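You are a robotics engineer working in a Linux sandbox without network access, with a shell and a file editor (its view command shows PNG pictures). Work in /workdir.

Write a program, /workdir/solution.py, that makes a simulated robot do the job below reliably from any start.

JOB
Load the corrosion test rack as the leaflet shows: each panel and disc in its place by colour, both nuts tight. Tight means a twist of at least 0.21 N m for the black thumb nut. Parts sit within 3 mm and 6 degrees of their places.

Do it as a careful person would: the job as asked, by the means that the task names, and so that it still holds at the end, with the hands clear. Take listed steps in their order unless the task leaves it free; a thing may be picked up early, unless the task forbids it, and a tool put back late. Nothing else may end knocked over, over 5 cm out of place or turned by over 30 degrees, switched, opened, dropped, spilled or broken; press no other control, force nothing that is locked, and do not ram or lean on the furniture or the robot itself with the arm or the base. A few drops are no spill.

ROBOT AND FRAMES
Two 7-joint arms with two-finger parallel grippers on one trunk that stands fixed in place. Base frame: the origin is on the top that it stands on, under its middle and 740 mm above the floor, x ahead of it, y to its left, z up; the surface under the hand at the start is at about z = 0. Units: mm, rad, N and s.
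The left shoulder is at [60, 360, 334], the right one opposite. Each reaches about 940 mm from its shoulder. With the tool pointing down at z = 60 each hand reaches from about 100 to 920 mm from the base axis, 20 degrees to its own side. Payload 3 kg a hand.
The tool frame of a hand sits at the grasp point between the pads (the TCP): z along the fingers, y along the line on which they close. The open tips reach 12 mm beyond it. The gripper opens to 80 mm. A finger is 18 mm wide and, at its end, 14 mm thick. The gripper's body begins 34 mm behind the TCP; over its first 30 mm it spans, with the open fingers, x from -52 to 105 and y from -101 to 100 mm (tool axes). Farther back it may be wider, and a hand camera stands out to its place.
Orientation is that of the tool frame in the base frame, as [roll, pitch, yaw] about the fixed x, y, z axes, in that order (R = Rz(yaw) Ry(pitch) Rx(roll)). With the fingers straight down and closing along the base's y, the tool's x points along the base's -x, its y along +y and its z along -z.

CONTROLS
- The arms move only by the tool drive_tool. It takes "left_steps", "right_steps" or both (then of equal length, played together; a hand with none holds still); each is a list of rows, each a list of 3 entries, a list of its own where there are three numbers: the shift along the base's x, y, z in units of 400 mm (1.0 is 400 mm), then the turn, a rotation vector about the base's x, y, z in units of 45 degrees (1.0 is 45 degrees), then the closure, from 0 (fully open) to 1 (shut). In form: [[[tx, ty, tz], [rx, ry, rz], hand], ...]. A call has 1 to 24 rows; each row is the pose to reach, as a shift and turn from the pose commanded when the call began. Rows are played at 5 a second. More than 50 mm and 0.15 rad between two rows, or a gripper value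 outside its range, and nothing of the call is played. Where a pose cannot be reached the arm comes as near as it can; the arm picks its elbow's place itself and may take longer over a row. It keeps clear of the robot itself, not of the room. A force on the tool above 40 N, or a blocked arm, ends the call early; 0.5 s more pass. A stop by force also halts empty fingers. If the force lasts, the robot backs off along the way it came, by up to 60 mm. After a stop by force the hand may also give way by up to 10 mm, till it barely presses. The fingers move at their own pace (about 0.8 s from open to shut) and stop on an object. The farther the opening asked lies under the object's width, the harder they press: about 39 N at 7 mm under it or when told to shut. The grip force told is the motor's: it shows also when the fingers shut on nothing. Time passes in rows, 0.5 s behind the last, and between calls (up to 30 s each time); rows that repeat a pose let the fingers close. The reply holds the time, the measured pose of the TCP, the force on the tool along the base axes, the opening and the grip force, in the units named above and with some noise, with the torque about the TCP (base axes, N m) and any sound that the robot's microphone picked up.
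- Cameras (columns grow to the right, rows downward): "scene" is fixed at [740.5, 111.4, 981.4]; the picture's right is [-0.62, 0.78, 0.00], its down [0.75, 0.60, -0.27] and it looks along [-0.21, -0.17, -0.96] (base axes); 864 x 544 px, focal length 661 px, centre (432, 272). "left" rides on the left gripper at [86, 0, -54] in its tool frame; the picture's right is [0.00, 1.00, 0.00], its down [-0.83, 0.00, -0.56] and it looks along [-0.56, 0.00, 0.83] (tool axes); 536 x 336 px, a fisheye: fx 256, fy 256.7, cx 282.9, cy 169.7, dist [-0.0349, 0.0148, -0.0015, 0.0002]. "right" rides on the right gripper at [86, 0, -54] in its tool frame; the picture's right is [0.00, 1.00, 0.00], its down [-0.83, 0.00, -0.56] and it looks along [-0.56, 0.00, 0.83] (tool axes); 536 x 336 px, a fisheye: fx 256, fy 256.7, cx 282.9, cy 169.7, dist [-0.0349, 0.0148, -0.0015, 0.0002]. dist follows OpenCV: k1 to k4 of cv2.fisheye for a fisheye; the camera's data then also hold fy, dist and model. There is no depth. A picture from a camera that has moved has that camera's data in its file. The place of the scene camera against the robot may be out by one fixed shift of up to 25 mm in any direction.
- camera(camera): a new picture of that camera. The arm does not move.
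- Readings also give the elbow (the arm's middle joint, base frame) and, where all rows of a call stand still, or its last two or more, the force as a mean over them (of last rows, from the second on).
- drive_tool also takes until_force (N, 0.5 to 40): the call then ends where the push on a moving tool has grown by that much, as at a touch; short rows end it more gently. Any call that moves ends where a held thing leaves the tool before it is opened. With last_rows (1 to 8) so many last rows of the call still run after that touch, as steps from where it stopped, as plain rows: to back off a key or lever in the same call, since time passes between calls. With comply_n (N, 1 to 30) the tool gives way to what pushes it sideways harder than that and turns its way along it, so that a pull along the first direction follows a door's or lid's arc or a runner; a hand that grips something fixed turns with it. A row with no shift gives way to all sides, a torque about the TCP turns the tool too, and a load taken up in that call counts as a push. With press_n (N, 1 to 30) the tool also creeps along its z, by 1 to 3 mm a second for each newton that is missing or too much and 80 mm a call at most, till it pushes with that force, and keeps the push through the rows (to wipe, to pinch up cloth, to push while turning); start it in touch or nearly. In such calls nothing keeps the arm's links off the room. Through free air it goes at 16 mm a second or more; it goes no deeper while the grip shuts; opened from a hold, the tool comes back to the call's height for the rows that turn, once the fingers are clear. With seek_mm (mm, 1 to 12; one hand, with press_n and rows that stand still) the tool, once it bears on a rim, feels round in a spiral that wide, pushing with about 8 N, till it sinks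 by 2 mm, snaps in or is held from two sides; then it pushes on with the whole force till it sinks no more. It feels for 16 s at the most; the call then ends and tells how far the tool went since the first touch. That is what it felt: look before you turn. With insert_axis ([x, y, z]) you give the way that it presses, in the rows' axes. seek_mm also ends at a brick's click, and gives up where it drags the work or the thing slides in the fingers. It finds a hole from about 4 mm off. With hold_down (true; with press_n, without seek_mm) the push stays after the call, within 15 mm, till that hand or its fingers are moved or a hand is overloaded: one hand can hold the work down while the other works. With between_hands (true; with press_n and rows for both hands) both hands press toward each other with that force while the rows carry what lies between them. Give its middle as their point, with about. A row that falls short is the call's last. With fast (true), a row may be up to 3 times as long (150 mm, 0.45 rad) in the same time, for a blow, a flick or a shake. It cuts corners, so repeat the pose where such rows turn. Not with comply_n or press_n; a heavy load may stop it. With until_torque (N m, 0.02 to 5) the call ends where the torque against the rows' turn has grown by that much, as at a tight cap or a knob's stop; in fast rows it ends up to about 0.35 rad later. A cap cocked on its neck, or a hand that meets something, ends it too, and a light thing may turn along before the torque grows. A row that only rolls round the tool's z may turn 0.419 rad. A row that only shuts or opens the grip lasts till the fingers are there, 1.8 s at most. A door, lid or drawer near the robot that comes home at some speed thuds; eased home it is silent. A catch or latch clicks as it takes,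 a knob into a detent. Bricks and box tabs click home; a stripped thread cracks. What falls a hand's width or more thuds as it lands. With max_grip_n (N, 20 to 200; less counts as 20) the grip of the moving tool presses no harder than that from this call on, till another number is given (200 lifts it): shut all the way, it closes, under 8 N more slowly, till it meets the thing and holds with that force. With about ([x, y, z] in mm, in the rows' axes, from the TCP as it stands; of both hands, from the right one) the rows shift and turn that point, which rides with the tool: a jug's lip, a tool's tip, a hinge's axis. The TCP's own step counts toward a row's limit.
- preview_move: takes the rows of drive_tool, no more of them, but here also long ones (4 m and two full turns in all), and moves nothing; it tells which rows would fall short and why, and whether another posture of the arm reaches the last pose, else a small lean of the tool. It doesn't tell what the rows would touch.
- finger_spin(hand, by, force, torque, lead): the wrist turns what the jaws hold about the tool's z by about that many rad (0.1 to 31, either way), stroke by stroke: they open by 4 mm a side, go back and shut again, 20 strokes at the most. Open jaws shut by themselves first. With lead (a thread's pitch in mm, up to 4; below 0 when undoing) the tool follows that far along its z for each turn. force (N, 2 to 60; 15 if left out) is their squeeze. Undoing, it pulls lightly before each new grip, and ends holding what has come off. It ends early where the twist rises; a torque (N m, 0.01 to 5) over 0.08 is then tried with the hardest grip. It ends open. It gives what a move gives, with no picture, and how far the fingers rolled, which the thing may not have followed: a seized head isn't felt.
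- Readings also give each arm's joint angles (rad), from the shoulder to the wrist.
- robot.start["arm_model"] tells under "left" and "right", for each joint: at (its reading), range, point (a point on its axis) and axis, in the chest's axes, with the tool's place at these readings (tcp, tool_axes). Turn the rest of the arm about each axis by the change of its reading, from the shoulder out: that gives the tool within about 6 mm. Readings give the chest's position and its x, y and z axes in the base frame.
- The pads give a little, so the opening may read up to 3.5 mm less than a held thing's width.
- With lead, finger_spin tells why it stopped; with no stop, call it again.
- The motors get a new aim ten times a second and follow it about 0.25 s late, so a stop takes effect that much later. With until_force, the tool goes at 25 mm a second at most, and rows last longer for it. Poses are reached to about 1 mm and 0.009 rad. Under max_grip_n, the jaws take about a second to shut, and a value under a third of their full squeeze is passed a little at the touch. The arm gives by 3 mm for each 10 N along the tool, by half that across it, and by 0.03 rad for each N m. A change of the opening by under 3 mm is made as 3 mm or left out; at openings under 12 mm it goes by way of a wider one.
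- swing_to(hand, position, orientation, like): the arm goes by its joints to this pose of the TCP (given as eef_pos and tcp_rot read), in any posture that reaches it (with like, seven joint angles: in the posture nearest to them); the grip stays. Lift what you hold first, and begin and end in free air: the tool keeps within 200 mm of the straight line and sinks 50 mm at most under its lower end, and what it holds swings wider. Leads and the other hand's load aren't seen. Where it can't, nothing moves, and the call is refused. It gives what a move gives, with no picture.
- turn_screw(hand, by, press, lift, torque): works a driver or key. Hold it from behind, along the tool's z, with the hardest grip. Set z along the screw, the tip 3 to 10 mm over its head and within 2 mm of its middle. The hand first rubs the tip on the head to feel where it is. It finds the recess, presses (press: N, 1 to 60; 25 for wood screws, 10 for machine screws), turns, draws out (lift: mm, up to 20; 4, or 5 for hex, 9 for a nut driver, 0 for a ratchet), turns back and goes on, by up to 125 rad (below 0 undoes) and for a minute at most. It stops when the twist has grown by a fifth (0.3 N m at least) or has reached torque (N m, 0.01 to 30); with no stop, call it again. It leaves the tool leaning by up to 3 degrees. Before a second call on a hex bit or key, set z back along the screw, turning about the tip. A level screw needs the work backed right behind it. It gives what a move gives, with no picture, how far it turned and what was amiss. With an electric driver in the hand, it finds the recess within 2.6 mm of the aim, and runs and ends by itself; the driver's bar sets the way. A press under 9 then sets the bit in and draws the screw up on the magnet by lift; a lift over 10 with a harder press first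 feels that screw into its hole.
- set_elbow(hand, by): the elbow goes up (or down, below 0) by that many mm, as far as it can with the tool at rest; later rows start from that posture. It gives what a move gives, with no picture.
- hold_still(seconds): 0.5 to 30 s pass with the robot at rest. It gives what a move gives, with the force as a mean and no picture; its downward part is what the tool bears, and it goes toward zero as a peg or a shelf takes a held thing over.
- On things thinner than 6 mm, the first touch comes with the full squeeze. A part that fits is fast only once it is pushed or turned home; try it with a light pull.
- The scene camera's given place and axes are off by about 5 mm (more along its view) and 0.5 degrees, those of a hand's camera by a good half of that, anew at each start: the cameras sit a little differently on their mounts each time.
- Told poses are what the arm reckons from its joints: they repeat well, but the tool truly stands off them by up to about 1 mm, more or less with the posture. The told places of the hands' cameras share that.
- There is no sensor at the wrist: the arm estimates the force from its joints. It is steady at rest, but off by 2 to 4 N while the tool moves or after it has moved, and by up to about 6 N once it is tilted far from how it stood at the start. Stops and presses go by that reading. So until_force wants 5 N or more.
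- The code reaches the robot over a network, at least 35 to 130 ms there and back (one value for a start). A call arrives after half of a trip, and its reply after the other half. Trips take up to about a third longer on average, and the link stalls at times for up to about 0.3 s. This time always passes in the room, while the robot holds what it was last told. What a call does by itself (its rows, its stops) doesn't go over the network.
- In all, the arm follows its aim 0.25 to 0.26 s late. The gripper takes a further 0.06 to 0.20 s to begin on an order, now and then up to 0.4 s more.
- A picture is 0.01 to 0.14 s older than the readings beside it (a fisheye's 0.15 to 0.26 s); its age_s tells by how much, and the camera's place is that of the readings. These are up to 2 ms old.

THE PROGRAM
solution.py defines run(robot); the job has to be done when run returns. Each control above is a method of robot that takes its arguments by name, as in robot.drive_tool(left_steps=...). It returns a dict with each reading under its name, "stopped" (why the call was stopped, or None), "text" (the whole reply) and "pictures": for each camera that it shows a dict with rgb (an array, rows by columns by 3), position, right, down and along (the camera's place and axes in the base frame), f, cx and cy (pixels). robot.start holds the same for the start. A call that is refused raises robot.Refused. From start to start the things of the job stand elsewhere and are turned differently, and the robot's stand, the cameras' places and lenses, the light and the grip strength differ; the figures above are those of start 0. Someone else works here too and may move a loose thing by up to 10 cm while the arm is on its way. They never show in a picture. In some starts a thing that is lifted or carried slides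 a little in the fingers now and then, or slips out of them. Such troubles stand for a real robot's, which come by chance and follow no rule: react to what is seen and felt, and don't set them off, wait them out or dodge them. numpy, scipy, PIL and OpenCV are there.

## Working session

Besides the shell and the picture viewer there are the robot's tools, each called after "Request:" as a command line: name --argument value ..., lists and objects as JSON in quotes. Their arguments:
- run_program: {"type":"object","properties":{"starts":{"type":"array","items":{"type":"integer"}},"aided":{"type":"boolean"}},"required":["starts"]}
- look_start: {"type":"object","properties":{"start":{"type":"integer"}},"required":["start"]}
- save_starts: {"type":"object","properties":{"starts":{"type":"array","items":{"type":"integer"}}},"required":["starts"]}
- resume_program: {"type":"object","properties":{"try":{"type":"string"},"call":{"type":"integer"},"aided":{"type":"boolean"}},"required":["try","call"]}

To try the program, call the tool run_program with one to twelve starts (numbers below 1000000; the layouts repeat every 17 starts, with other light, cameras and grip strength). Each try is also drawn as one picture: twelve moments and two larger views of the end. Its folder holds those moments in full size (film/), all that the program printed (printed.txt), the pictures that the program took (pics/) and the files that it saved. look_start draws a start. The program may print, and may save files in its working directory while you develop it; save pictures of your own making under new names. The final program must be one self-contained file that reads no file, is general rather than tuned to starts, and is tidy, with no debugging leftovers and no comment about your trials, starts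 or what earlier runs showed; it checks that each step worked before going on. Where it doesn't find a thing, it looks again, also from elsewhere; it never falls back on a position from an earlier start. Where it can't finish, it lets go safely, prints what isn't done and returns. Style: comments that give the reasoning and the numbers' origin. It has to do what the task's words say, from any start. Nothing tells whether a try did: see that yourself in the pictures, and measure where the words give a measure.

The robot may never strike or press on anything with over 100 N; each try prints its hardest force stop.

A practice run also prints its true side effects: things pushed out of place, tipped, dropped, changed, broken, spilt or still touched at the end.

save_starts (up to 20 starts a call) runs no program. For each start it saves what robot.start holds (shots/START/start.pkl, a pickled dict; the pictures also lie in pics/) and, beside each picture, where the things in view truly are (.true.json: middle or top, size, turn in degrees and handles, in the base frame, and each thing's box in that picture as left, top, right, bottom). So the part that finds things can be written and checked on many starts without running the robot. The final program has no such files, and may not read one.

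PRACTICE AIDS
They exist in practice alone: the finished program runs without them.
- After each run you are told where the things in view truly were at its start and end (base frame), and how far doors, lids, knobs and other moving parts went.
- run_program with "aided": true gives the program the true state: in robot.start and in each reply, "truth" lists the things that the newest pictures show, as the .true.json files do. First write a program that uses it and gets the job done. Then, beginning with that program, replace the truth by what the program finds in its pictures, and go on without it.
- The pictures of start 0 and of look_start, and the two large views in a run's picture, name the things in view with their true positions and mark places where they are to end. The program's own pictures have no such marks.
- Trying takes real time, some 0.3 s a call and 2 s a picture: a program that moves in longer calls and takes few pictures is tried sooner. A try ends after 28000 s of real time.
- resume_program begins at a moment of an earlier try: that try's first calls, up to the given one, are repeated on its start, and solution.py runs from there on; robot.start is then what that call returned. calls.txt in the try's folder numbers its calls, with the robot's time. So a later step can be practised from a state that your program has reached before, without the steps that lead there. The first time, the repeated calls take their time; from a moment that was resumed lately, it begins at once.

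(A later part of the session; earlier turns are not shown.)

```bash
cd /workdir && cat src/a_geometry.py src/b_kit.py src/c_view.py
```

```text
"""Loads the corrosion test rack as its leaflet shows.

The hand cameras first look over the table, and are calibrated on the rack. Each thing is known as a
solid, and is found by laying that over the colours and edges in the pictures. Then the leaflet's steps
follow in their order: a part is looked at again, picked up, measured between the fingers, felt into its
seat and seen to be home. What has been moved, has slipped or lies the wrong way is searched for,
stood up or passed to the other hand, and its step is tried again.

Lengths are in mm, angles in degrees unless rad is named. A pose is a 4 x 4 matrix, in the base frame
unless another is named.
"""

import copy
import itertools
from collections import Counter
from contextlib import suppress
from dataclasses import dataclass
from functools import cached_property
from operator import itemgetter

import cv2
import numpy as np
from scipy.spatial.transform import Rotation

X, Y, Z = np.eye(3)


# ---------------------------------------------------------------- frames

def shift(x=0.0, y=0.0, z=0.0):
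    T = np.eye(4)
    T[:3, 3] = x, y, z
    return T


def turn(axis, degrees):
    T = np.eye(4)
    T[:3, :3] = Rotation.from_rotvec(unit(axis) * np.radians(degrees)).as_matrix()
    return T


def raised(T, height):
    return shift(z=height) @ T


def unit(v):
    v = np.asarray(v, float)
    return v / np.maximum(np.linalg.norm(v, axis=-1, keepdims=True), 1e-12)


def inv(T):
    return np.linalg.inv(T)


def apply(T, points):
    return np.asarray(points, float) @ T[:3, :3].T + T[:3, 3]


def nudge(T, twist):
    """T shifted by twist[:3] and turned about its own origin by twist[3:] (base axes)."""
    moved = T.copy()
    moved[:3, :3] = Rotation.from_rotvec(twist[3:]).as_matrix() @ T[:3, :3]
    moved[:3, 3] += twist[:3]
    return moved


def twist_to(A, B):
    """The twist that nudges A onto B."""
    return np.r_[B[:3, 3] - A[:3, 3], Rotation.from_matrix(B[:3, :3] @ A[:3, :3].T).as_rotvec()]


def angle(a, b):
    return np.degrees(np.arccos(np.clip(unit(a) @ unit(b), -1, 1)))


def heading(v):
    return np.degrees(np.arctan2(v[1], v[0]))


def levelled(T):
    """The pose flat on the table that comes nearest to T."""
    return shift(*T[:2, 3]) @ turn(Z, heading(T[:3, 0]))


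def spaced(a, b, step):
    """Points between a and b, about step apart, the ends left out."""
    a, b = np.asarray(a, float), np.asarray(b, float)
    n = max(1, int(round(np.linalg.norm(b - a) / step)))
    return a + (b - a) * ((np.arange(n) + 0.5) / n)[:, None]


# ---------------------------------------------------------------- solids

class Block:
    """A box about its middle; with only_top, just the rim of its top face shows."""

    def __init__(self, size, at=None, only_top=False):
        self.half = np.array(size, float) / 2
        self.at = np.eye(4) if at is None else at
        self.low, self.high = -self.half, self.half
        self.only_top = only_top

    def distance(self, columns):
        q = np.abs(columns) - self.half[:, None]
        return np.linalg.norm(np.maximum(q, 0), axis=0) + np.minimum(q.max(axis=0), 0)

    def edges(self, eye, step):
        points, tangents = [], []
        for k, sa, sb in itertools.product(range(3), (-1, 1), (-1, 1)):
            start = np.roll([-1, sa, sb], k) * self.half
            end = np.roll([1, sa, sb], k) * self.half
            if self.only_top and min(start[2], end[2]) < 0:
                continue
            line = spaced(start, end, step)
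            points.append(line)
            tangents.append(np.tile(np.eye(3)[k], (len(line), 1)))
        return np.vstack(points), np.vstack(tangents)

    def skin(self, step):
        axes = [np.linspace(-h, h, int(np.ceil(2 * h / step)) + 1) for h in self.half]
        P = np.stack(np.meshgrid(*axes), -1).reshape(-1, 3)
        return P[self.distance(P.T) > -1e-6]


class Turned:
    """A solid of revolution about z; outline lists the (radius, z) corners of its section."""

    def __init__(self, outline, at=None):
        self.a = np.array(outline, float)
        self.b = np.roll(self.a, -1, axis=0)
        self.at = np.eye(4) if at is None else at
        r = self.a[:, 0].max()
        self.low = np.array([-r, -r, self.a[:, 1].min()])
        self.high = np.array([r, r, self.a[:, 1].max()])
        self.faces = [(a, b) for a, b in zip(self.a, self.b) if a[0] > 0 or b[0] > 0]

    def distance(self, columns):
        r, z = np.hypot(*columns[:2]), columns[2]
        nearest, inside = np.full(r.shape, np.inf), np.zeros(r.shape, bool)
        for (r0, z0), (r1, z1) in self.faces:
            dr, dz = r1 - r0, z1 - z0
            t = np.clip(((r - r0) * dr + (z - z0) * dz) / (dr * dr + dz * dz), 0, 1)
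            nearest = np.minimum(nearest, np.hypot(r - r0 - t * dr, z - z0 - t * dz))
            if dz:
                inside ^= ((z0 > z) != (z1 > z)) & (r < r0 + (z - z0) * dr / dz)
        return np.where(inside, -nearest, nearest)

    @staticmethod
    def ring(r, z, step):
        n = max(12, int(2 * np.pi * r / step))
        a = np.arange(n) * 2 * np.pi / n
        return (np.c_[r * np.cos(a), r * np.sin(a), np.full(n, z)],
                np.c_[-np.sin(a), np.cos(a), np.zeros(n)])

    def edges(self, eye, step):
        """The rims, and the lines along which the eye's rays graze a face."""
        found = [self.ring(r, z, step) for r, z in self.a if r > 0]
        for (r0, z0), (r1, z1) in self.faces:
            if z0 == z1:
                continue
            cosine = (r0 + (eye[2] - z0) * (r1 - r0) / (z1 - z0)) / max(np.hypot(*eye[:2]), 1e-6)
            if abs(cosine) >= 1:
                continue
            for side in (-1, 1):
                a = np.arctan2(eye[1], eye[0]) + side * np.arccos(cosine)
                out = np.array([np.cos(a), np.sin(a), 0])
                start, end = r0 * out + z0 * Z, r1 * out + z1 * Z
                line = spaced(start, end, step)
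                found.append((line, np.tile(unit(end - start), (len(line), 1))))
        return np.vstack([f[0] for f in found]), np.vstack([f[1] for f in found])

    def skin(self, step):
        return np.vstack([self.ring(r, z, step)[0] for a, b in self.faces for r, z in spaced(a, b, step)])


def pipe(outer, inner, low, high, at=None):
    """A straight pipe by its diameters; a rod where inner is 0."""
    return Turned([(inner / 2, low), (outer / 2, low), (outer / 2, high), (inner / 2, high)], at)


class Thing:
    """Solids that move together. Fits use the edges of those in shown."""

    def __init__(self, name, solids, pose=None, shown=None):
        self.name, self.solids = name, solids
        self.pose = np.eye(4) if pose is None else pose
        self.shown = solids if shown is None else shown

    @property
    def place(self):
        return self.pose[:3, 3]

    @property
    def axis(self):
        return self.pose[:3, 2]

    def at(self, pose):
        moved = copy.copy(self)
        moved.pose = pose
        return moved

    def distance(self, P, within=30.0):
        return distance([self], P, within)

    def edges(self, eye, step):
        points, tangents = [], []
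        for solid in self.shown:
            T = self.pose @ solid.at
            P, D = solid.edges(apply(inv(T), eye), step)
            points.append(apply(T, P))
            tangents.append(D @ T[:3, :3].T)
        return np.vstack(points), np.vstack(tangents)

    def skin(self, step):
        return np.vstack([apply(self.pose @ s.at, s.skin(step)) for s in self.solids])


def distance(things, P, within=30.0):
    """Signed distance of the points from the nearest of the things, capped at within."""
    columns = np.asarray(P, float).reshape(-1, 3).T.copy()
    nearest = np.full(columns.shape[1], float(within))
    low, high = columns.min(1, initial=np.inf) - within, columns.max(1, initial=-np.inf) + within
    for thing in things:
        for solid in thing.solids:
            T = thing.pose @ solid.at
            R, origin = T[:3, :3], T[:3, 3:]
            middle, span = R @ (solid.low + solid.high) / 2 + T[:3, 3], np.abs(R) @ (solid.high - solid.low) / 2
            if (middle + span > low).all() and (middle - span < high).all():
                near = np.flatnonzero((np.abs(columns - middle[:, None]) < (span + within)[:, None]).all(0))
                if len(near):
                    nearest[near] = np.minimum(nearest[near], solid.distance(R.T @ (columns[:, near] - origin)))
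    return nearest.reshape(np.shape(P)[:-1])


# ---------------------------------------------------------------- the kit
# Sizes in mm, measured in the hand cameras' pictures and by the jaws' opening. A thing's frame
# has z up as it stands; parts have their origin in the middle of their length.

MAT_TOP, PLATE_TOP, BOSS_TOP, SOCKET_TOP, STUD_TOP = 8.0, 26.0, 38.0, 41.0, 122.0
MAT_SIZE, PLATE_SIZE = np.array([320.0, 718.0]), np.array([149.0, 269.0])
# The table's corners in the mat's frame: it ends 43 mm before the mat and 240 mm beside it.
TABLE_LOW, TABLE_HIGH = np.array([-340.0, -599.0]), np.array([203.0, 599.0])
# Other furniture stands near the table's ends, an open door 100 mm from the right one. The hands stay between these.
FENCES = np.array([-640.0, 800.0])

# The rack's frame lies on the table under the middle of the plate, x from slots to studs.
STUDS = [shift(34.6, -95.0), shift(34.6, -12.0)]
SOCKET = shift(34.6, 85.2)
SLOTS = [shift(-45.4, y, 49.0) @ turn(Y, -20) for y in (-96, -32, 32, 96)]
SLOT_DEPTH = 18.0


def make_mat():
    """Its frame lies on the table, x away from the leaflet, which stands along a long side."""
    return Thing("mat", [Block((*MAT_SIZE, MAT_TOP), shift(z=MAT_TOP / 2), only_top=True)])


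def make_table():
    return Thing("table", [Block((4000, 4000, 100), shift(z=-50))])


def make_fences():
    return Thing("fences", [Block((4000, 200, 2000), shift(y=v)) for v in FENCES + [-100, 100]])


def make_leaflet():
    """The room that the leaflet may take, in the mat's frame: a propped card that leans back by 30 degrees."""
    return Thing("leaflet", [Block((20, 650, 320), shift(-210, 25) @ turn(Y, -30) @ shift(-10, 0, 150)),
                             Block((160, 650, 20), shift(-310, 25, 10))])


def make_robot(shoulders):
    """The trunk's post and the parts of the arms that stand on the table."""
    return Thing("robot", [pipe(130, 0, 0, 110), pipe(50, 0, 110, 600)]
                 + [pipe(width, 0, low, high, shift(*shoulder[:2])) for shoulder in shoulders
                    for width, low, high in ((220, 0, 140), (160, 140, 400))])


def make_rack():
    shown = [Block((*PLATE_SIZE, 18), shift(z=PLATE_TOP - 9), only_top=True),
             pipe(41, 31.5, PLATE_TOP, SOCKET_TOP, SOCKET)]
    for stud in STUDS:
        shown += [Turned([(0, BOSS_TOP), (3.9, BOSS_TOP), (3.9, STUD_TOP - 1), (3, STUD_TOP), (0, STUD_TOP)], stud),
                  pipe(19.5, 0, PLATE_TOP, BOSS_TOP, stud)]
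    shown += [Block((4.1, 49.5, 1), slot @ shift(z=-0.5), only_top=True) for slot in SLOTS]
    blocks = [Block((16, 62, 24), slot @ shift(z=-12)) for slot in SLOTS]
    return Thing("rack", shown + blocks, shown=shown)


def make_fingers(gap):
    """The fingers in the tool frame: the task's figures, the rest as the other camera shows it."""
    solids = []
    for side in (-1, 1):
        solids += [Block((18, 14, 18), shift(0, side * (gap / 2 + 7), 3)),
                   Block((20, 14, 14), shift(0, side * (gap / 2 + 14), -13)),
                   Block((22, 27, 16), shift(0, side * (gap / 2 + 13.5), -28))]
    return Thing("fingers", solids)


# The gripper's body in two tiers, its clamp, the camera, the camera's stalk, the wrist's knob and the wrist.
HAND = Thing("hand", [Block((44, 202, 28), shift(z=-51)), Block((62, 202, 55), shift(z=-90)),
                      Block((24, 40, 40), shift(-41, 0, -64)),
                      Block((30, 30, 24), shift(92, 0, -64) @ turn(Y, -34)),
                      Block((66, 10, 10), shift(55, 0, -79) @ turn(Y, -22)),
                      Block((80, 190, 40), shift(-38, 0, -140)), pipe(110, 0, -300, -117)])
PALM = Thing("palm", HAND.solids[:1])
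BULK = np.vstack([HAND.skin(40), make_fingers(80).skin(40)])


@dataclass(eq=False)
class Grip:
    """A place where a part can be pinched. The jaws close along the frame's y and come down its z."""
    frame: np.ndarray
    width: float
    deepest: float      # how far beyond the TCP that place is held; the fingertips lie at 12
    shallowest: float   # and how far out it may lie where the fingertips need room
    by_the_top: float = 0.0     # how much farther at a pinch, if the tool comes along the part's axis


@dataclass(eq=False)
class Kind:
    name: str
    solid: object
    tilts: tuple             # the angles from upright at which it lies still on a top
    reversible: bool         # whether it fits either way up
    grips: tuple = ()        # the first is the one in which it is fitted
    askew: float = 16.0      # how far the tool may be off its axis as it is fitted, in degrees
    righting: float = 0.0    # from which lean it settles safely into a rest: half of that which topples it
    holder: object = None    # what it may stand in on the mat, in its own frame
    squeeze: float = 200.0   # the grip's limit in N; 20 is the least, for thin plastic

    @property
    def half(self):
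        return self.solid.high[2]

    @property
    def reach(self):
        """How far its middle may lie from that of a patch of its colour."""
        return max(10.0, 0.5 * np.linalg.norm(self.solid.high[1:]))

    @cached_property
    def rim(self):
        """Points on the edges, which hold the part's extremes in every direction."""
        return self.solid.edges(1e6 * Z, 2.0)[0]


BY_ENDS = Grip(turn(X, 90), 16, 5, 10)
PANEL = Kind("panel", Block((3, 48, 80)), (90,), True,
             (Grip(shift(z=27) @ turn(Z, 90), 3, 0, 6), Grip(shift(z=14) @ turn(Y, 90), 48, 9, 12)),
             askew=31, righting=50, holder=Block((16, 62, 16), shift(z=-32)))
DISC = Kind("disc", Turned([(4.75, -2.5), (22.6, -2.5), (22.8, 2.3), (4.75, 2.5)]), (0,), True,
            (Grip(shift(), 46, 4.5, 11.3),), righting=40,
            holder=Turned([(0, -11.5), (15, -11.5), (15, -2.5), (4, -2.5), (4, 8), (0, 8)]))
SPACER = Kind("spacer", pipe(19.8, 9.6, -8, 8), (0, 90), True, (Grip(shift(), 20, 6.5, 10.3, 3), BY_ENDS),
              righting=26)
NUT = Kind("nut", Turned([(4.2, -8), (8, -8), (8, -4), (13.4, -4), (13.4, 8), (4.2, 8)]), (0, 90, 180), False,
           (Grip(shift(z=2), 27.5, 5, 9.5, 2), BY_ENDS), righting=20)
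TUBE = Kind("tube", Turned([(0, -45), (15, -45), (15, 45), (12, 45), (12, -42), (0, -42)]), (0, 90), False,
            (Grip(shift(z=33), 30, 3, 7.5), Grip(shift(), 30, 3, 7.5)), askew=40, righting=9, squeeze=20)
FUNNEL = Kind("funnel", Turned([(1.5, -38), (3.2, -38), (3.2, -22), (7, -22), (11, -15), (11, -9), (16, -9), (16, -5),
                                (11, -5), (28.5, 26), (28.5, 38), (26.5, 38), (26.5, 26), (1.5, -20)]),
< truncated lines 362-396 >
...360, step)

    def spins(self):
        """The turns about its own axis that leave it as it is."""
        return [turn(Z, degrees) for degrees in range(0, 360, 180 if self.kind is PANEL else 15)]

    def turns(self):
        """The part in all poses that can't be told from this one."""
        flips = [np.eye(4), turn(X, 180)] if self.kind.reversible else [np.eye(4)]
        return [self.at(self.pose @ flip @ spin) for flip in flips for spin in self.spins()]

    def holders(self):
        return [Thing("holder", [self.kind.holder], self.pose)] if self.held_up else []


# ---------------------------------------------------------------- the leaflet

@dataclass(eq=False)
class Seat:
    name: str
    part: Part      # as it is to end, in the rack's frame
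    way: float      # how far it travels along its axis from the first touch to there
    least: float    # and how much of that has to be done before it may be let go

    @cached_property
    def settled(self):
        """The part once it is let go: the slot's play lets a panel lean by 3.5 degrees more."""
        if self.part.kind is not PANEL:
            return self.part
        return self.part.at(self.part.pose @ shift(-2, 0, 0.5) @ turn(Y, -3.5))

    def entry(self, depth, inset=7.0, degrees=14.0):
        """How the part stands against its seat once it has gone in by depth.

        A slot is only 1.5 mm longer than a panel is wide, so that goes in by a corner, inset from
        the slot's end. The tilt puts the corner nearly under the grip and lets it sink by 10 mm.
        It is the corner on the side of the slots that are still empty.
        """
        if self.part.kind is not PANEL:
            return shift(z=self.way - depth)
        corner = shift(0, *PANEL.solid.half[1:] * [1, -1])
        return corner @ shift(0, -inset, self.way - depth) @ turn(X, -degrees) @ inv(corner)


def leaflet_steps():
    """The leaflet's steps 2 to 7 in their order. Slots and studs count from the end away from the socket."""
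    for n, (slot, colour) in enumerate(zip(SLOTS, ("red", "white", "blue", "green")), 1):
        yield Seat(f"{colour} panel in slot {n}", Part(PANEL, colour, slot @ shift(z=PANEL.half - SLOT_DEPTH)),
                   SLOT_DEPTH, SLOT_DEPTH - 4)
    layers = [layer for metals in (("steel", "copper"), ("brass", "steel"), ("copper", "brass"))
              for layer in ((DISC, metals), (SPACER, ("white", "white")))] + [(NUT, ("black", "black"))]
    foot = BOSS_TOP
    for kind, colours in layers:
        for n, (stud, colour) in enumerate(zip(STUDS, colours), 1):
            # 8 mm down a stud nothing comes off it again; the nut meets the thread after 12.
            yield Seat(f"{colour} {kind.name} on stud {n}", Part(kind, colour, stud @ shift(z=foot + kind.half)),
                       STUD_TOP - foot, 8)
        foot += 2 * kind.half
    tube = SOCKET @ shift(z=PLATE_TOP + TUBE.half)
    yield Seat("tube in the socket", Part(TUBE, "white", tube), SOCKET_TOP - PLATE_TOP, SOCKET_TOP - PLATE_TOP - 4)
    # The funnel rests on its flange, which lies 9 mm under its middle and 29 mm over its tip.
    yield Seat("funnel on the tube", Part(FUNNEL, "orange", tube @ shift(z=TUBE.half + 9)), 29, 26)


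# ---------------------------------------------------------------- pictures

# The angle of each colour's chroma (see View.tint), how far that strays, and the least length that counts.
# The wood lies at 51 degrees and a length of 0.33, the metals and the funnel at 0.75 and more.
HUES = {"red": (2, 20, 0.2), "copper": (38, 16, 0.52), "orange": (52, 26, 0.55), "brass": (73, 14, 0.48),
        "green": (145, 35, 0.2), "blue": (-125, 35, 0.2)}


class View:
    """One picture with its camera. The told camera place is corrected by mount, its colours by cast."""

    def __init__(self, picture, mount=None, cast=0.0):
        u, _, vt = np.linalg.svd(np.array([picture[k] for k in ("right", "down", "along")], float).T)
        self.told = shift(*picture["position"])
        self.told[:3, :3] = u @ vt
        self.pose = self.told if mount is None else self.told @ mount
        self.focal = np.array([picture["f"], picture.get("fy", picture["f"])], float)
        self.centre = np.array([picture["cx"], picture["cy"]], float)
        self.dist = picture["dist"] if picture.get("model") == "fisheye" else None
        self.cast = cast
        self.hand = []      # what shows of the hand that carries the camera
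        self.bench = None
        self.rgb = np.asarray(picture["rgb"])
        self.smooth = cv2.GaussianBlur(self.rgb.astype(np.float32), (0, 0), 0.7)
        self.cache = {}

    @property
    def eye(self):
        return self.pose[:3, 3]

    def project(self, P):
        q = (np.asarray(P, float) - self.eye) @ self.pose[:3, :3]
        if self.dist is None:
            return q[..., :2] / np.maximum(q[..., 2:], 1.0) * self.focal + self.centre
        r = np.hypot(q[..., 0], q[..., 1]) + 1e-9
        theta = np.minimum(np.arctan2(r, q[..., 2]), 1.5)
        bent = theta * np.polyval([*self.dist[::-1], 1], theta ** 2)
        return q[..., :2] * (bent / r)[..., None] * self.focal + self.centre

    def inside(self, uv, border=5):
        """Whether the pixels lie in the picture; a fisheye's goes black beyond about 1.05 rad."""
        size = np.array(self.rgb.shape[1::-1])
        ok = ((uv > border) & (uv < size - 1 - border)).all(-1)
        if self.dist is not None:
            ok &= np.linalg.norm((uv - self.centre) / self.focal, axis=-1) < 1.02
        return ok

    def pixel_size(self, point):
        return np.linalg.norm(point - self.eye) / self.focal[0]

    def sees(self, P, own=(), others=()):
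        """Which points are in the picture, hidden neither by their own thing nor by others or the hand.

        These count as 1 mm larger: beside their outlines an edge can't be told from them.
        """
        ok = self.inside(self.project(P))
        Q = P[ok][:, None]
        length = np.linalg.norm(self.eye - Q, axis=2, keepdims=True)
        back = (self.eye - Q) / length
        # Things lie within 180 mm of the point, the fingers 50 to 140 mm from the camera.
        near = np.minimum(np.r_[0.7, 1.5, np.arange(2.5, 180, 2.5)][:, None], length - 25)
        far = np.maximum(length - np.arange(50, 140, 2.5)[:, None], 0.7)
        free = (distance(own, Q + back * near, 0.5) > -0.15).all(1)
        for things, steps in ((others, near), (self.hand, far)):
            free &= (distance(things, Q + back * steps, 1.5) > np.where(steps[..., 0] < 6, -1, 1)).all(1)
        ok[ok] = free
        return ok

    def outline(self, thing, others=(), spacing=3.0):
        """Visible edge points of a thing, spacing pixels apart, and their normals in the picture."""
        P, D = thing.edges(self.eye, spacing * self.pixel_size(thing.place))
        along = self.project(P + 0.1 * D) - self.project(P)
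        # An edge that points at the eye has no direction in the picture.
        ok = np.linalg.norm(along, axis=1) > 0.025 / self.pixel_size(thing.place)
        ok[ok] = self.sees(P[ok], [thing], others)
        return P[ok], unit(along[ok])[:, ::-1] * [1, -1]

    def silhouette(self, part, others=()):
        """Visible points that show within a part's outline, such that show just beyond it, and its size in pixels."""
        rim, ray = part.rim(), unit(part.place - self.eye)
        uv = self.project(rim).astype(np.float32)
        hull = cv2.convexHull(uv, returnPoints=False)[:, 0]
        corners = rim[np.r_[hull, hull[0]]]
        way = np.r_[0, np.cumsum(np.linalg.norm(np.cross(np.diff(corners, axis=0), ray), axis=1))]
        P = np.array([np.interp(np.arange(32) * way[-1] / 32, way, c) for c in corners.T]).T
        middle = P.mean(0)
        out = unit(np.cross(np.roll(P, 1, 0) - np.roll(P, -1, 0), ray))
        out *= np.sign((out * (P - middle)).sum()) * 2.5 * max(1.0, self.pixel_size(middle))
        P = np.vstack([middle + 0.55 * (P - middle), middle + 0.85 * (P - middle), P + out])
        seen = self.sees(P, others=others) if others else np.ones(96, bool)
        return P[:64][seen[:64]], P[64:][seen[64:]], np.sqrt(cv2.contourArea(uv[hull]))

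    def hull(self, P):
        """1 within the convex hull of the points, whose sides are curved in a fisheye's picture."""
        mask = np.zeros(self.rgb.shape[:2], np.uint8)
        rays = (unit(P - self.eye) @ self.pose[:3, :3]).astype(np.float32)
        P, rays = P[rays[:, 2] > 0.2], rays[rays[:, 2] > 0.2]
        if len(P) > 2:
            corners = P[cv2.convexHull(rays[:, :2] / rays[:, 2:], returnPoints=False)[:, 0]]
            sides = np.linspace(corners, np.roll(corners, -1, 0), 30, axis=1).reshape(-1, 3)
            cv2.fillPoly(mask, [self.project(sides).astype(np.int32)], 1)
        return mask

    def masks(self):
        """1 where the picture shows the scene and not the hand; 1 where it shows the table and not the room."""
        if "masks" not in self.cache:
            def without(mask, things):
                for thing in things:
                    for solid in thing.solids:
                        mask = mask > self.hull(apply(thing.pose @ solid.at, solid.skin(12)))
                return cv2.erode(mask.astype(np.uint8), np.ones((5, 5)))

            scene = without(self.inside(np.dstack(np.meshgrid(*map(np.arange, self.rgb.shape[1::-1])))), self.hand)
            table = without(self.hull(self.bench.table_top(20).reshape(-1, 3)), self.bench.walls)
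            self.cache["masks"] = scene, scene & table
        return self.cache["masks"]

    def chroma(self):
        """For each pixel the log ratios of red to green and of green to blue, which shade leaves as they are."""
        logs = np.log(self.smooth + 8)
        return logs[..., :2] - logs[..., 1:]

    def tint(self, colour):
        """Two values of 0 to 1 for each pixel: how much it has that colour, and whether it can tell at all.

        Chroma counts from the mat's, which takes out the camera's cast. Its mean, the warmth, is
        0.22 for the wood, 0.1 for the spacers and 0.05 for what else is white, grey or black.
        """
        if colour not in self.cache:
            def above(value, limit, blur):
                return np.clip((value - limit) / blur + 0.5, 0, 1)

            rg, gb = np.moveaxis(self.chroma() - self.cast, -1, 0)
            scene, table = self.masks()
            if colour in HUES:
                hue, spread, least = HUES[colour]
                off = np.abs((np.degrees(np.arctan2(gb, rg)) - hue + 180) % 360 - 180)
                tint = above(spread, off, 8) * above(np.hypot(rg, gb), least, 0.1)
            else:
                green = np.ascontiguousarray(self.rgb[..., 1])
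                light = np.log((self.smooth[..., 1] + 8) / (cv2.medianBlur(green, 121) + 8.0))
                warmth = cv2.GaussianBlur((rg + gb) / 2, (0, 0), 0.8)
                plain = above(0.16, np.abs(warmth), 0.04) * above(0.14, np.abs(rg - gb), 0.06)
                pale, dark = above(warmth, 0.028, 0.02) * above(light, -0.5, 0.2), above(-0.38, light, 0.15)
                # Where the mat borders on something warm, blurred pixels pass through white.
                near = np.ones((7, 7))
                pale *= np.maximum(above(cv2.erode(warmth, near), 0.028, 0.02),
                                   above(0.17, cv2.dilate(warmth, near), 0.03))
                # Where they mirror a lamp, black plastic turns grey and steel even pale.
                sheen = pale * table * (above(-0.2, light, 0.1) if colour == "black" else 1)
                tint = plain * (pale if colour == "white" else np.maximum(dark, sheen))
            # The floor, the leaflet and the robot are white, too.
            telling = table if colour == "white" else scene
            self.cache[colour] = np.dstack([tint * telling, telling]).astype(np.float32)
        return self.cache[colour]

    def tensor(self, blur):
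        """Colour gradients as a structure tensor (xx, xy, yy), relative to the local brightness."""
        if blur not in self.cache:
            image = cv2.GaussianBlur(np.sqrt(self.rgb.astype(np.float32) + 8) * 24, (0, 0), blur)
            gx, gy = (cv2.Sobel(image, -1, *d, ksize=3, scale=blur / 8) for d in ((1, 0), (0, 1)))
            self.cache[blur] = np.dstack([(gx * gx).sum(2), (gx * gy).sum(2), (gy * gy).sum(2)])
        return self.cache[blur]

    def support(self, P, normals, blur=1.0):
        """0 to 1 for each point: how clearly the picture has an edge of that direction there."""
        xx, xy, yy = np.moveaxis(sample(self.tensor(blur), self.project(P)), -1, 0)
        nx, ny = normals[..., 0], normals[..., 1]
        across = np.maximum(xx * nx * nx + 2 * xy * nx * ny + yy * ny * ny, 0)
        clear = np.maximum(np.sqrt(across) - np.sqrt(np.maximum(xx + yy - across, 0)), 0)
        return clear / (clear + 5.0)

    def offsets(self, P, normals, reach):
        """How far along each normal the picture's edge lies, in pixels, and how strong it is."""
        s = np.arange(-reach - 1.0, reach + 1.01, 0.25)
        line = self.project(P)[:, None] + s[:, None] * normals[:, None]
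        beside = (normals[:, ::-1] * [1, -1])[:, None]
        profile = sum(sample(self.smooth, line + k * beside, cv2.INTER_CUBIC) for k in (-1, 0, 1)) / 3
        slope, s = np.linalg.norm(profile[:, 4:] - profile[:, :-4], axis=2), s[2:-2]
        a, b, c = slope[:, :-2], slope[:, 1:-1], slope[:, 2:]
        # Of several peaks the strong and near one is meant.
        merit = np.where((b >= a) & (b > c), b, 0) * np.exp(-0.5 * (s[1:-1] / reach) ** 2)
        pick = np.arange(len(P)), merit.argmax(1)
        a, b, c = a[pick], b[pick], c[pick]
        fine = np.clip(0.125 * (a - c) / np.minimum(a - 2 * b + c, -1e-6), -0.25, 0.25)
        return s[1:-1][pick[1]] + fine, np.where(merit[pick] > 0, b, 0)

    def evidence(self, P, normals, origin, reach):
        """Normal equations (H, g) for the twist about origin that puts the points on their edges."""
        if len(P) < 6:
            return np.zeros((6, 6)), np.zeros(6)
        miss, strength = self.offsets(P, normals, reach)
        uv = self.project(P)
        pull = np.stack([((self.project(P + 0.05 * e) - uv) * normals).sum(1) / 0.05 for e in (X, Y, Z)], 1)
        J = np.hstack([pull, np.cross(P - origin, pull)])
        # Camera grain makes slopes of about 4 grey levels. Neighbours share their errors,
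        # so a point counts as good to 1 px only; those far off the rest count less (Cauchy).
        weight = strength ** 2 / (strength ** 2 + 12.0 ** 2) / (1 + (miss / (0.35 * reach)) ** 2)
        return (J.T * weight) @ J, J.T @ (weight * miss)


def sample(image, uv, how=cv2.INTER_LINEAR):
    flat = uv.reshape(-1, 2).astype(np.float32)
    rows = np.pad(flat, ((0, 512 - len(flat) % 512), (0, 0))).reshape(-1, 512, 2)
    values = cv2.remap(image, rows, None, how)
    return values.reshape(-1, *image.shape[2:])[:len(flat)].reshape(uv.shape[:-1] + image.shape[2:])
```

```bash
cd /workdir && sed -n 125,170p src/b_kit.py; cat src/d_fit.py src/e_find.py
```

```text
           (Grip(shift(z=2), 27.5, 5, 9.5, 2), BY_ENDS), righting=20)
TUBE = Kind("tube", Turned([(0, -45), (15, -45), (15, 45), (12, 45), (12, -42), (0, -42)]), (0, 90), False,
            (Grip(shift(z=33), 30, 3, 7.5), Grip(shift(), 30, 3, 7.5)), askew=40, righting=9, squeeze=20)
FUNNEL = Kind("funnel", Turned([(1.5, -38), (3.2, -38), (3.2, -22), (7, -22), (11, -15), (11, -9), (16, -9), (16, -5),
                                (11, -5), (28.5, 26), (28.5, 38), (26.5, 38), (26.5, 26), (1.5, -20)]),
              (0, 70, 180), False,
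              (Grip(shift(z=32), 57, 2, 8), Grip(shift(z=-7), 32, 7, 10), Grip(shift(z=-33), 6.4, 8, 11)),
              askew=50, righting=15, squeeze=20)
# The cup that the funnel comes in. It stays where it is, and from above it looks like the tube.
CUP = Kind("cup", pipe(34, 24, -15, 15), (0,), True)


class Part(Thing):
    """A part of the kit; held_up tells that it stands in its kind's holder."""

    def __init__(self, kind, colour, pose=None, held_up=False):
        super().__init__(f"{colour} {kind.name}", [kind.solid], pose)
        self.kind, self.colour, self.held_up = kind, colour, held_up

    @property
    def tilt(self):
        tilt = angle(self.axis, Z)
        return min(tilt, 180 - tilt) if self.kind.reversible else tilt

    def rim(self):
        return apply(self.pose, self.kind.rim)

    @property
    def steady(self):
        """Whether it can be set down like this on a bare top; the funnel does stand on its tip, but only just."""
        rim = self.rim()
        feet = rim[rim[:, 2] < rim[:, 2].min() + 1]
        return not self.held_up and np.ptp(feet[:, :2], axis=0).max() > 0.3 * (self.place[2] - feet[0, 2])

    def headings(self):
        """The turns about the vertical that make it look different, some 6 mm apart at its ends."""
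        if self.kind is not PANEL and not 1 < self.tilt < 179:
            return [0]
        step = min(22.5, np.degrees(6 / np.linalg.norm(self.rim()[:, :2] - self.place[:2], axis=1).max()))
        return np.arange(0, 180 if self.kind.reversible else 360, step)

    def spins(self):
        """The turns about its own axis that leave it as it is."""
        return [turn(Z, degrees) for degrees in range(0, 360, 180 if self.kind is PANEL else 15)]

    def turns(self):


# ---------------------------------------------------------------- fitting shapes to pictures

def prior(frame, shifts, degrees):
    """The information matrix of a pose known to these tolerances along and about frame's axes."""
    R = np.kron(np.eye(2), frame[:3, :3])
    return R @ np.diag(1 / np.r_[shifts, np.radians(degrees)] ** 2) @ R.T


def fit(thing, views, known, others=(), reaches=(3, 3, 2, 2, 1.5, 1.5)):
    """The thing moved onto its edges in the views, held to its present pose by known."""
    around = thing.pose
    if isinstance(thing.solids[0], Turned):
        # No picture shows how a round thing is turned about its axis, so that stays as it is.
        known = known + prior(around, [np.inf] * 3, (np.inf, np.inf, 0.05))
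    for n, reach in enumerate(reaches):
        if n % 3 == 0:
            outlines = [view.outline(thing, others) for view in views]
            outlines = [(apply(inv(thing.pose), P), normals) for P, normals in outlines]
        H, g = known.copy(), known @ twist_to(thing.pose, around)
        for view, (P, normals) in zip(views, outlines):
            dH, dg = view.evidence(apply(thing.pose, P), normals, thing.place, reach)
            H, g = H + dH, g + dg
        thing = thing.at(nudge(thing.pose, np.linalg.solve(H, g)))
    return thing


def slide(thing, views, shifts, others=(), slack=0.0):
    """The thing at that of the shifts where the views support its edges best, and that support.

    Edges count that lie about slack (mm) off.
    """
    total, count = np.zeros(len(shifts)), 0
    for view in views:
        blur = min((1.0, 1.6, 2.5, 4.0), key=lambda b: abs(b - slack / view.pixel_size(thing.place)))
        P, normals = view.outline(thing, others, spacing=3.0 * blur)
        keep = slice(None, None, 1 + len(P) // 250)
        P, normals = P[keep], normals[keep]
        if len(P):
            total += view.support(P + shifts[:, None], normals, blur).sum(1)
            count += len(P)
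    best = total.argmax()
    return thing.at(shift(*shifts[best]) @ thing.pose), total[best] / (count + 8)


def cover(part, views, shifts, others=()):
    """The part at that of the shifts where it covers its colour best, and how well.

    That is the share of its silhouette that has the colour, less the share of what lies just round it.
    """
    sums = np.zeros((2, len(shifts), 2))
    for view in views:
        *zones, size = view.silhouette(part, others)
        for total, P in zip(sums, zones):
            total += size * sample(view.tint(part.colour), view.project(P + shifts[:, None])).sum(1)
    # The constants stand for a third of a small silhouette, so that a mere glimpse proves nothing.
    within, beyond = sums[..., 0] / (sums[..., 1] + [[300], [150]])
    best = (within - beyond).argmax()
    return part.at(shift(*shifts[best]) @ part.pose), within[best] - beyond[best]


def grid(reach, step, heights=(0,)):
    side = np.arange(-np.floor(reach / step), np.floor(reach / step) + 1) * step
    return np.array(list(itertools.product(side, side, heights)), float)


def agreement(thing, views, others=()):
    return slide(thing, views, np.zeros((1, 3)), others)[1]


def calibrate(rack, views, others=()):
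    """The camera's true seat on the hand (as a correction to the told one), and the rack.

    The views show the rack from different sides, so an error of the seat moves it differently
    in each. The task gives that error as about 3 mm and 0.3 degrees; twice that is allowed.
    """
    mount = np.eye(4)
    level = prior(np.eye(4), (50, 50, 1.0), (0.1, 0.1, 20))
    seat = prior(np.eye(4), (6, 6, 6), (0.6, 0.6, 0.6))
    # Each told pose is off by some tenths of a millimetre of its own, which caps a view's weight.
    wobble = inv(prior(np.eye(4), (0.3, 0.3, 0.3), (0.06, 0.06, 0.06)))
    flat = levelled(rack.pose)
    for n in range(2):
        seen = []
        for view in views:
            view.pose = view.told @ mount
            near = slide(rack, [view], grid(9, 1.5, (-4, 0, 4)), others)[0] if n == 0 else rack
            near = fit(near, [view], prior(np.eye(4), (5, 5, 5), (1, 1, 2)), others)
            P, normals = view.outline(near, others)
            seen.append((near.pose, view.evidence(P, normals, near.place, 1.5)[0]))
        H, g = np.zeros((12, 12)), np.zeros(12)
        H[:6, :6], g[:6] = level, level @ twist_to(rack.pose, flat)
        H[6:, 6:], g[6:] = seat, seat @ twist_to(mount, np.eye(4))
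        for view, (pose, weight) in zip(views, seen):
            weight = inv(inv(weight + 1e-6 * np.eye(6)) + wobble)
            # A camera truly moved by a twist shows the rack moved by the opposite one.
            effect = [twist_to(rack.pose, view.pose @ nudge(np.eye(4), -1e-4 * e) @ inv(view.pose) @ rack.pose) / 1e-4
                      for e in np.eye(6)]
            J = np.hstack([np.eye(6), np.array(effect).T])
            H, g = H + J.T @ weight @ J, g + J.T @ weight @ twist_to(rack.pose, pose)
        step = np.linalg.solve(H, g)
        rack, mount = rack.at(nudge(rack.pose, step[:6])), mount @ nudge(np.eye(4), step[6:])
    for view in views:
        view.pose = view.told @ mount
    return mount, rack


# ---------------------------------------------------------------- finding things

CELL = 4.0
# A part that is there has a likeness of about 0.5 to 0.8, an empty place one below 0.25.
SURE, SEEN, LIKELY = 0.55, 0.35, 0.2
# The rack's edges have a support of 0.45 to 0.7, less once it is loaded; a rack that has moved one of 0.2.
RACK_SURE, RACK_SEEN = 0.38, 0.3
score = itemgetter(1)


class Bench:
    """What is known to stand on the table."""

    def __init__(self, mat, shoulders):
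        self.mat, self.table, self.fences = mat, make_table(), make_fences()
        self.walls = [make_leaflet(), make_robot(shoulders)]
        self.lay_out(mat.pose)
        self.rack = make_rack().at(mat.pose)
        self.holders = []
        self.loose = []     # parts still to be fitted
        self.fitted = []    # parts on the rack, in its frame

    def lay_out(self, pose):
        """Put the mat at this pose, and with it all that is reckoned from the mat."""
        self.mat.pose = self.table.pose = self.fences.pose = self.walls[0].pose = pose

    def add(self, part):
        """List a loose part, and what it stands in; that may have been listed before."""
        self.loose.insert(0, part)
        for holder in part.holders():
            self.holders = [old for old in self.holders if np.linalg.norm(old.place - holder.place) > 15] + [holder]

    def may_hold(self, part):
        """Whether there may be a holder under the part. They are fixed, one for each panel and disc of the kit."""
        alike = [holder for holder in self.holders if holder.solids[0] is part.kind.holder]
        return (len(alike) < sum(seat.part.kind is part.kind for seat in leaflet_steps())
                or any(np.linalg.norm(holder.place - part.place) < 6 for holder in alike))

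    def parts(self):
        return self.loose + [part.at(self.rack.pose @ part.pose) for part in self.fitted]

    def things(self, but=None):
        fixed = [self.table, self.mat, self.rack, *self.walls]
        return fixed + self.holders + [part for part in self.parts() if part is not but]

    def top(self):
        """The height of the tallest thing that the hands pass over."""
        return max([STUD_TOP] + [part.rim()[:, 2].max() for part in self.parts()])

    def floor(self, P):
        """The height of the top under each point: the table, the mat or the rack's plate."""
        def over(thing, size):
            return (np.abs(apply(inv(thing.pose), P)[..., :2]) < size / 2).all(-1)

        return np.where(over(self.rack, PLATE_SIZE), PLATE_TOP, np.where(over(self.mat, MAT_SIZE), MAT_TOP, 0.0))

    def table_top(self, cell, low=TABLE_LOW, high=TABLE_HIGH):
        """A grid of points on the table between two corners, which are given in the mat's frame."""
        u, v = np.meshgrid(*(np.arange(a, b + 1, cell) for a, b in zip(low, high)))
        return apply(self.mat.pose, np.dstack([u, v, 0 * u]))

    def ground(self, middle=None, radius=2000.0):
        """A grid of points on the tops, and which of them lie in the open within radius of middle."""
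        middle = self.within(self.mat.place if middle is None else middle, 0)
        local = apply(inv(self.mat.pose), middle)[:2]
        P = self.table_top(CELL, *np.clip([local - radius - 60, local + radius + 60], TABLE_LOW, TABLE_HIGH))
        P[..., 2] = self.floor(P)
        return P, (np.linalg.norm((P - middle)[..., :2], axis=-1) < radius) & (distance(self.walls, P + 8 * Z) > 4)

    def within(self, place, margin, low=TABLE_LOW, high=TABLE_HIGH):
        """The nearest place of that height which lies margin inside two corners, given in the mat's frame."""
        local = apply(inv(self.mat.pose), place)
        local[:2] = np.clip(local[:2], np.add(low, margin), np.subtract(high, margin))
        return apply(self.mat.pose, local)

    def cast(self, views):
        """The chroma of the mat, most of which lies bare, in these views of one camera."""
        P = apply(self.mat.pose, list(itertools.product(range(-130, 131, 12), range(-325, 326, 12), [MAT_TOP + 1])))
        return np.median(np.vstack([sample(view.chroma(), view.project(P[view.sees(P, others=[self.rack])]))
                                    for view in views]), axis=0)


def find_mat(views):
    """The mat, to about 20 mm: the rectangle round which the pictures turn from its blue to the wood's brown."""
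    cell = 5.0
    xs, ys = np.arange(-200, 1200, cell), np.arange(-900, 900, cell)
    ground = np.stack([*np.meshgrid(xs, ys), np.full((len(ys), len(xs)), MAT_TOP)], -1)
    warming = np.zeros((2, len(ys), len(xs)), np.float32)
    for view in views:
        uv = view.project(ground)
        red, _, blue = np.moveaxis(np.log(sample(view.smooth, uv) + 8), -1, 0)
        warmth = cv2.GaussianBlur(red - blue, (0, 0), 1.5)
        slope = np.array([cv2.Sobel(warmth, -1, *d, scale=1 / 8) for d in ((1, 0), (0, 1))])
        slope *= cv2.erode(view.inside(uv).astype(np.uint8), np.ones((7, 7)))
        warming += slope / (np.hypot(*slope) + 0.05)
    rim, _ = make_mat().edges(Z, cell)
    outward = np.sign(rim) * (np.abs(rim) > np.r_[MAT_SIZE / 2 - 0.01, np.inf])
    found = []
    for yaw in range(-90, 90, 2):
        cells = np.round(apply(turn(Z, yaw), rim)[:, 1::-1] / cell).astype(int) + 80
        kernels = np.zeros((2, 161, 161), np.float32)
        kernels[:, cells[:, 0], cells[:, 1]] = apply(turn(Z, yaw), outward)[:, :2].T
        match = sum(cv2.filter2D(w, -1, k, borderType=cv2.BORDER_CONSTANT) for w, k in zip(warming, kernels))
        row, column = np.unravel_index(match.argmax(), match.shape)
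        found.append((match.max(), xs[column], ys[row], yaw))
    _, x, y, yaw = max(found)
    return make_mat().at(shift(x, y) @ turn(Z, yaw))


def find_flat(thing, views, reach, degrees, others=()):
    """The mat or the rack within reach (mm) and degrees of where it was thought, and how well the views bear it out."""
    tries = [slide(thing.at(thing.pose @ turn(Z, yaw)), views, grid(reach, 3), others, slack=2.5)
             for yaw in np.arange(-degrees, degrees + 1, 1.5)]
    thing = fit(max(tries, key=score)[0], views, prior(np.eye(4), (5, 5, 0.7), (0.15, 0.15, 2)), others)
    return thing.at(levelled(thing.pose)), agreement(thing, views, others)


def best(options, count=None):
    """Of pairs of an option and its score, the options that score highest."""
    return [option for option, _ in sorted(options, key=score, reverse=True)[:count]]


def best_views(views, place, count=5):
    """The views that show a place most closely."""
    showing = [view for view in views if view.sees(place[None])[0]]
    return sorted(showing, key=lambda view: view.pixel_size(place))[:count]


def likeness(part, views, others):
    """0 to 1: how well the views bear out the part's edges and colour. If it is there, its cover is 0.5 to 0.95."""
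    return agreement(part, views, others) * np.clip(cover(part, views, np.zeros((1, 3)), others)[1] / 0.4 - 0.25, 0, 1)


def rests(kind, colour):
    """The part in each way that it may stand or lie, over the origin of a top at height 0."""
    if kind.holder:
        yield Part(kind, colour, shift(z=-apply(kind.holder.at, kind.holder.low)[2]), held_up=True)
    for tilt in kind.tilts:
        part = Part(kind, colour, turn(Y, tilt))
        yield part.at(raised(part.pose, -part.rim()[:, 2].min()))


def patches(part, views, ground, searched, limit):
    """The places in ground (a grid of points) over which the views show most of the part's colour."""
    rim = part.rim()
    tops = ground + np.percentile(rim[:, 2], 65) * Z
    side = 2 * int(np.linalg.norm(rim[:, :2], axis=1).max() / CELL) + 1
    shows, total = np.zeros((2, *searched.shape), np.float32)
    for view in views:
        tint, clear = np.moveaxis(sample(view.tint(part.colour), view.project(tops)), -1, 0)
        area = cv2.boxFilter(tint, -1, (side, side), normalize=False)
        weight = cv2.blur(clear, (side, side)) * (400 / np.linalg.norm(tops - view.eye, axis=-1)) ** 3
        # By their roots, so that what all views show counts for more than what only one does.
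        shows += weight * np.sqrt(np.maximum(area, 0))
        total += weight
    # Smoothed, so that of the places which take in a whole patch its middle comes first.
    area = cv2.GaussianBlur((CELL * shows / (total + 0.1)) ** 2, (0, 0), max(1, side / 6)) * searched
    least = 0.1 * cv2.contourArea(cv2.convexHull(rim[:, :2].astype(np.float32)))
    for _ in range(limit):
        if area.max() < least:
            break
        place = ground[np.unravel_index(area.argmax(), area.shape)]
        area[np.linalg.norm((ground - place)[..., :2], axis=-1) < 1.3 * part.kind.reach] = 0
        yield place


def settle(part, views, others, loose=False):
    """The part fitted to its edges, and its likeness. Unless loose it keeps to its rest's height and tilt."""
    known = prior(np.eye(4), (6, 6, 6), (12, 12, 12)) if loose else prior(np.eye(4), (6, 6, 0.5), (0.7, 0.7, 12))
    others = others + part.holders()
    part = fit(part, views, known, others, reaches=(5, 4, 3, 3, 2, 2, 2, 1.5, 1.5))
    return part, likeness(part, views, others)


def lean(part, views, others, floor):
    """The part as it may lean on something over a top at that height, and its likeness.

    All its attitudes are tried, some 6 mm apart at its ends. Silhouettes sort them, then edges do.
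    """
    kind, tries = part.kind, []
    step = min(22.5, np.degrees(6 / np.linalg.norm(kind.rim, axis=1).max()))
    for tilt, yaw, spin in itertools.product(np.arange(step, 90 + step if kind.reversible else 180, step),
                                             np.arange(0, 360, step), (0, 90) if kind is PANEL else (0,)):
        trial = Part(kind, part.colour, shift(*part.place[:2]) @ turn(Z, yaw) @ turn(Y, tilt) @ turn(Z, spin))
        trial = trial.at(raised(trial.pose, floor - trial.rim()[:, 2].min()))
        tries.append(cover(trial, views, grid(0.6 * kind.reach, 0.2 * kind.reach, (0, 4, 8))))
    tries = [slide(trial, views, grid(2.5, 1.25, (-2, 0, 2)), others, slack=1.3) for trial in best(tries, 60)]
    part, like = max((settle(trial, views, others, loose=True) for trial in best(tries, 10)), key=score)
    # A free pose fits any picture a little better than one at rest. Without a known prop it is hard to believe.
    P = part.skin(3)
    propped = distance(others, P[P[:, 2] > P[:, 2].min() + 5]).min(initial=np.inf) < 2.5
    return part, like - (0.05 if propped else 0.15)


def gaping(tube, views):
    """Above 0 if the views bear out that the tube's top is its open end, below 0 if they show the opposite.

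    The bore's edge has a support of about 0.6 on an open end, and next to none on a closed one.
    """
    total = 0.0
    for view, side in itertools.product(views, (1, -1)):
        end = tube.pose @ shift(z=side * TUBE.half)
        if angle(view.eye - end[:3, 3], side * tube.axis) < 70:
            bore = Thing("bore", [Turned([(0, 0), (12, 0), (0, 0.1)])], end)
            total += side * (agreement(bore, [view]) - 0.3)
    return total


def roughly(rest, place, views):
    """The part in this rest near a place, to about a millimetre, and how well it covers its colour there.

    Silhouettes lead to it from afar; among those that do nearly as well as the best, edges decide.
    """
    reach = rest.kind.reach
    tries = [cover(rest.at(shift(*place) @ turn(Z, yaw) @ rest.pose), views, grid(reach, reach / 6))
             for yaw in rest.headings()]
    most = max(map(score, tries))
    tries = [slide(part, views, grid(5, 1.25), slack=1.3) for part, share in tries if share > most - 0.15 > 0]
    return max(tries, key=score)[0] if tries else None, most


def find_parts(kind, colour, count, views, bench, *area):
    """The parts in an area (see Bench.ground) that aren't listed yet, each with its likeness, the best first.

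    It is count of them that are expected. Only if fewer are sure, it tries such that lean on something.
    """
    ground, searched = bench.ground(*area)
    searched &= distance(bench.parts(), ground + 8 * Z) > 4
    things, likes, covers = bench.things(), {}, {}

    def consider(part, like):
        # It can't lie inside another thing, but a panel may stick in a holder's slot in any way.
        # Lifted off what it rests on, it is at most off by a millimetre.
        solid = [thing for thing in things if thing.name != "holder" or not (part.held_up or kind is PANEL)]
        gaps = distance(solid, part.skin(3) + 1.5 * Z)
        free = gaps.min() > -4 and (gaps < -0.8).mean() < 0.1 and apart([*bench.parts(), part])[-1] is part
        if free and (not part.held_up or bench.may_hold(part)):
            likes[part] = like

    for rest in rests(kind, colour):
        if kind.reversible and rest.tilt > 1 and not area and len(ranked(likes, SURE)) >= count:
            break
        rough, possible = {}, searched & (ground[..., 2] == MAT_TOP) if rest.held_up else searched
        for place in patches(rest, views, ground, possible, 4 * count + 16):
            near = best_views(views, place + rest.place)
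            part, share = roughly(rest, place, near) if len(near) > 1 else (None, 0)
            if part:
                covers[part] = share
                rough[part] = likeness(part, near, things)
        for part in ranked(rough, 0.05)[:count + 4]:
            # Beside the edge of the mat or the plate it may stand on either top.
            for floor in [MAT_TOP] if rest.held_up else np.unique(bench.floor(part.place + grid(6, 6))):
                start = part.at(raised(part.pose, floor + rest.place[2] - part.place[2]))
                consider(*settle(start, best_views(views, part.place), things))
    # From close by, a part that leans by 35 degrees can still look surely upright.
    sure = [part for part in ranked(likes, SURE) if part.held_up or not area or likes[part] > SURE + 0.1]
    if len(sure) < count:
        for part in apart(sure + ranked(likes, SEEN) + ranked(covers, 0.25))[len(sure):count + 1]:
            consider(*lean(part, best_views(views, part.place), things, bench.floor(part.rim()).min()))
    return [(part, likes[part]) for part in ranked(likes, LIKELY)]


def ranked(scores, least):
    """The parts that score above least, the best first, one for each place."""
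    return apart(sorted((part for part in scores if scores[part] > least), key=scores.get, reverse=True))


def apart(parts):
    """The parts without those that lie at the place of an earlier one."""
    kept = []
    for part in parts:
        if all(np.linalg.norm(part.place - other.place) > 1.8 * min(part.kind.solid.high[1], other.kind.solid.high[1])
               for other in kept if other.colour == part.colour):
            kept.append(part)
    return kept
```

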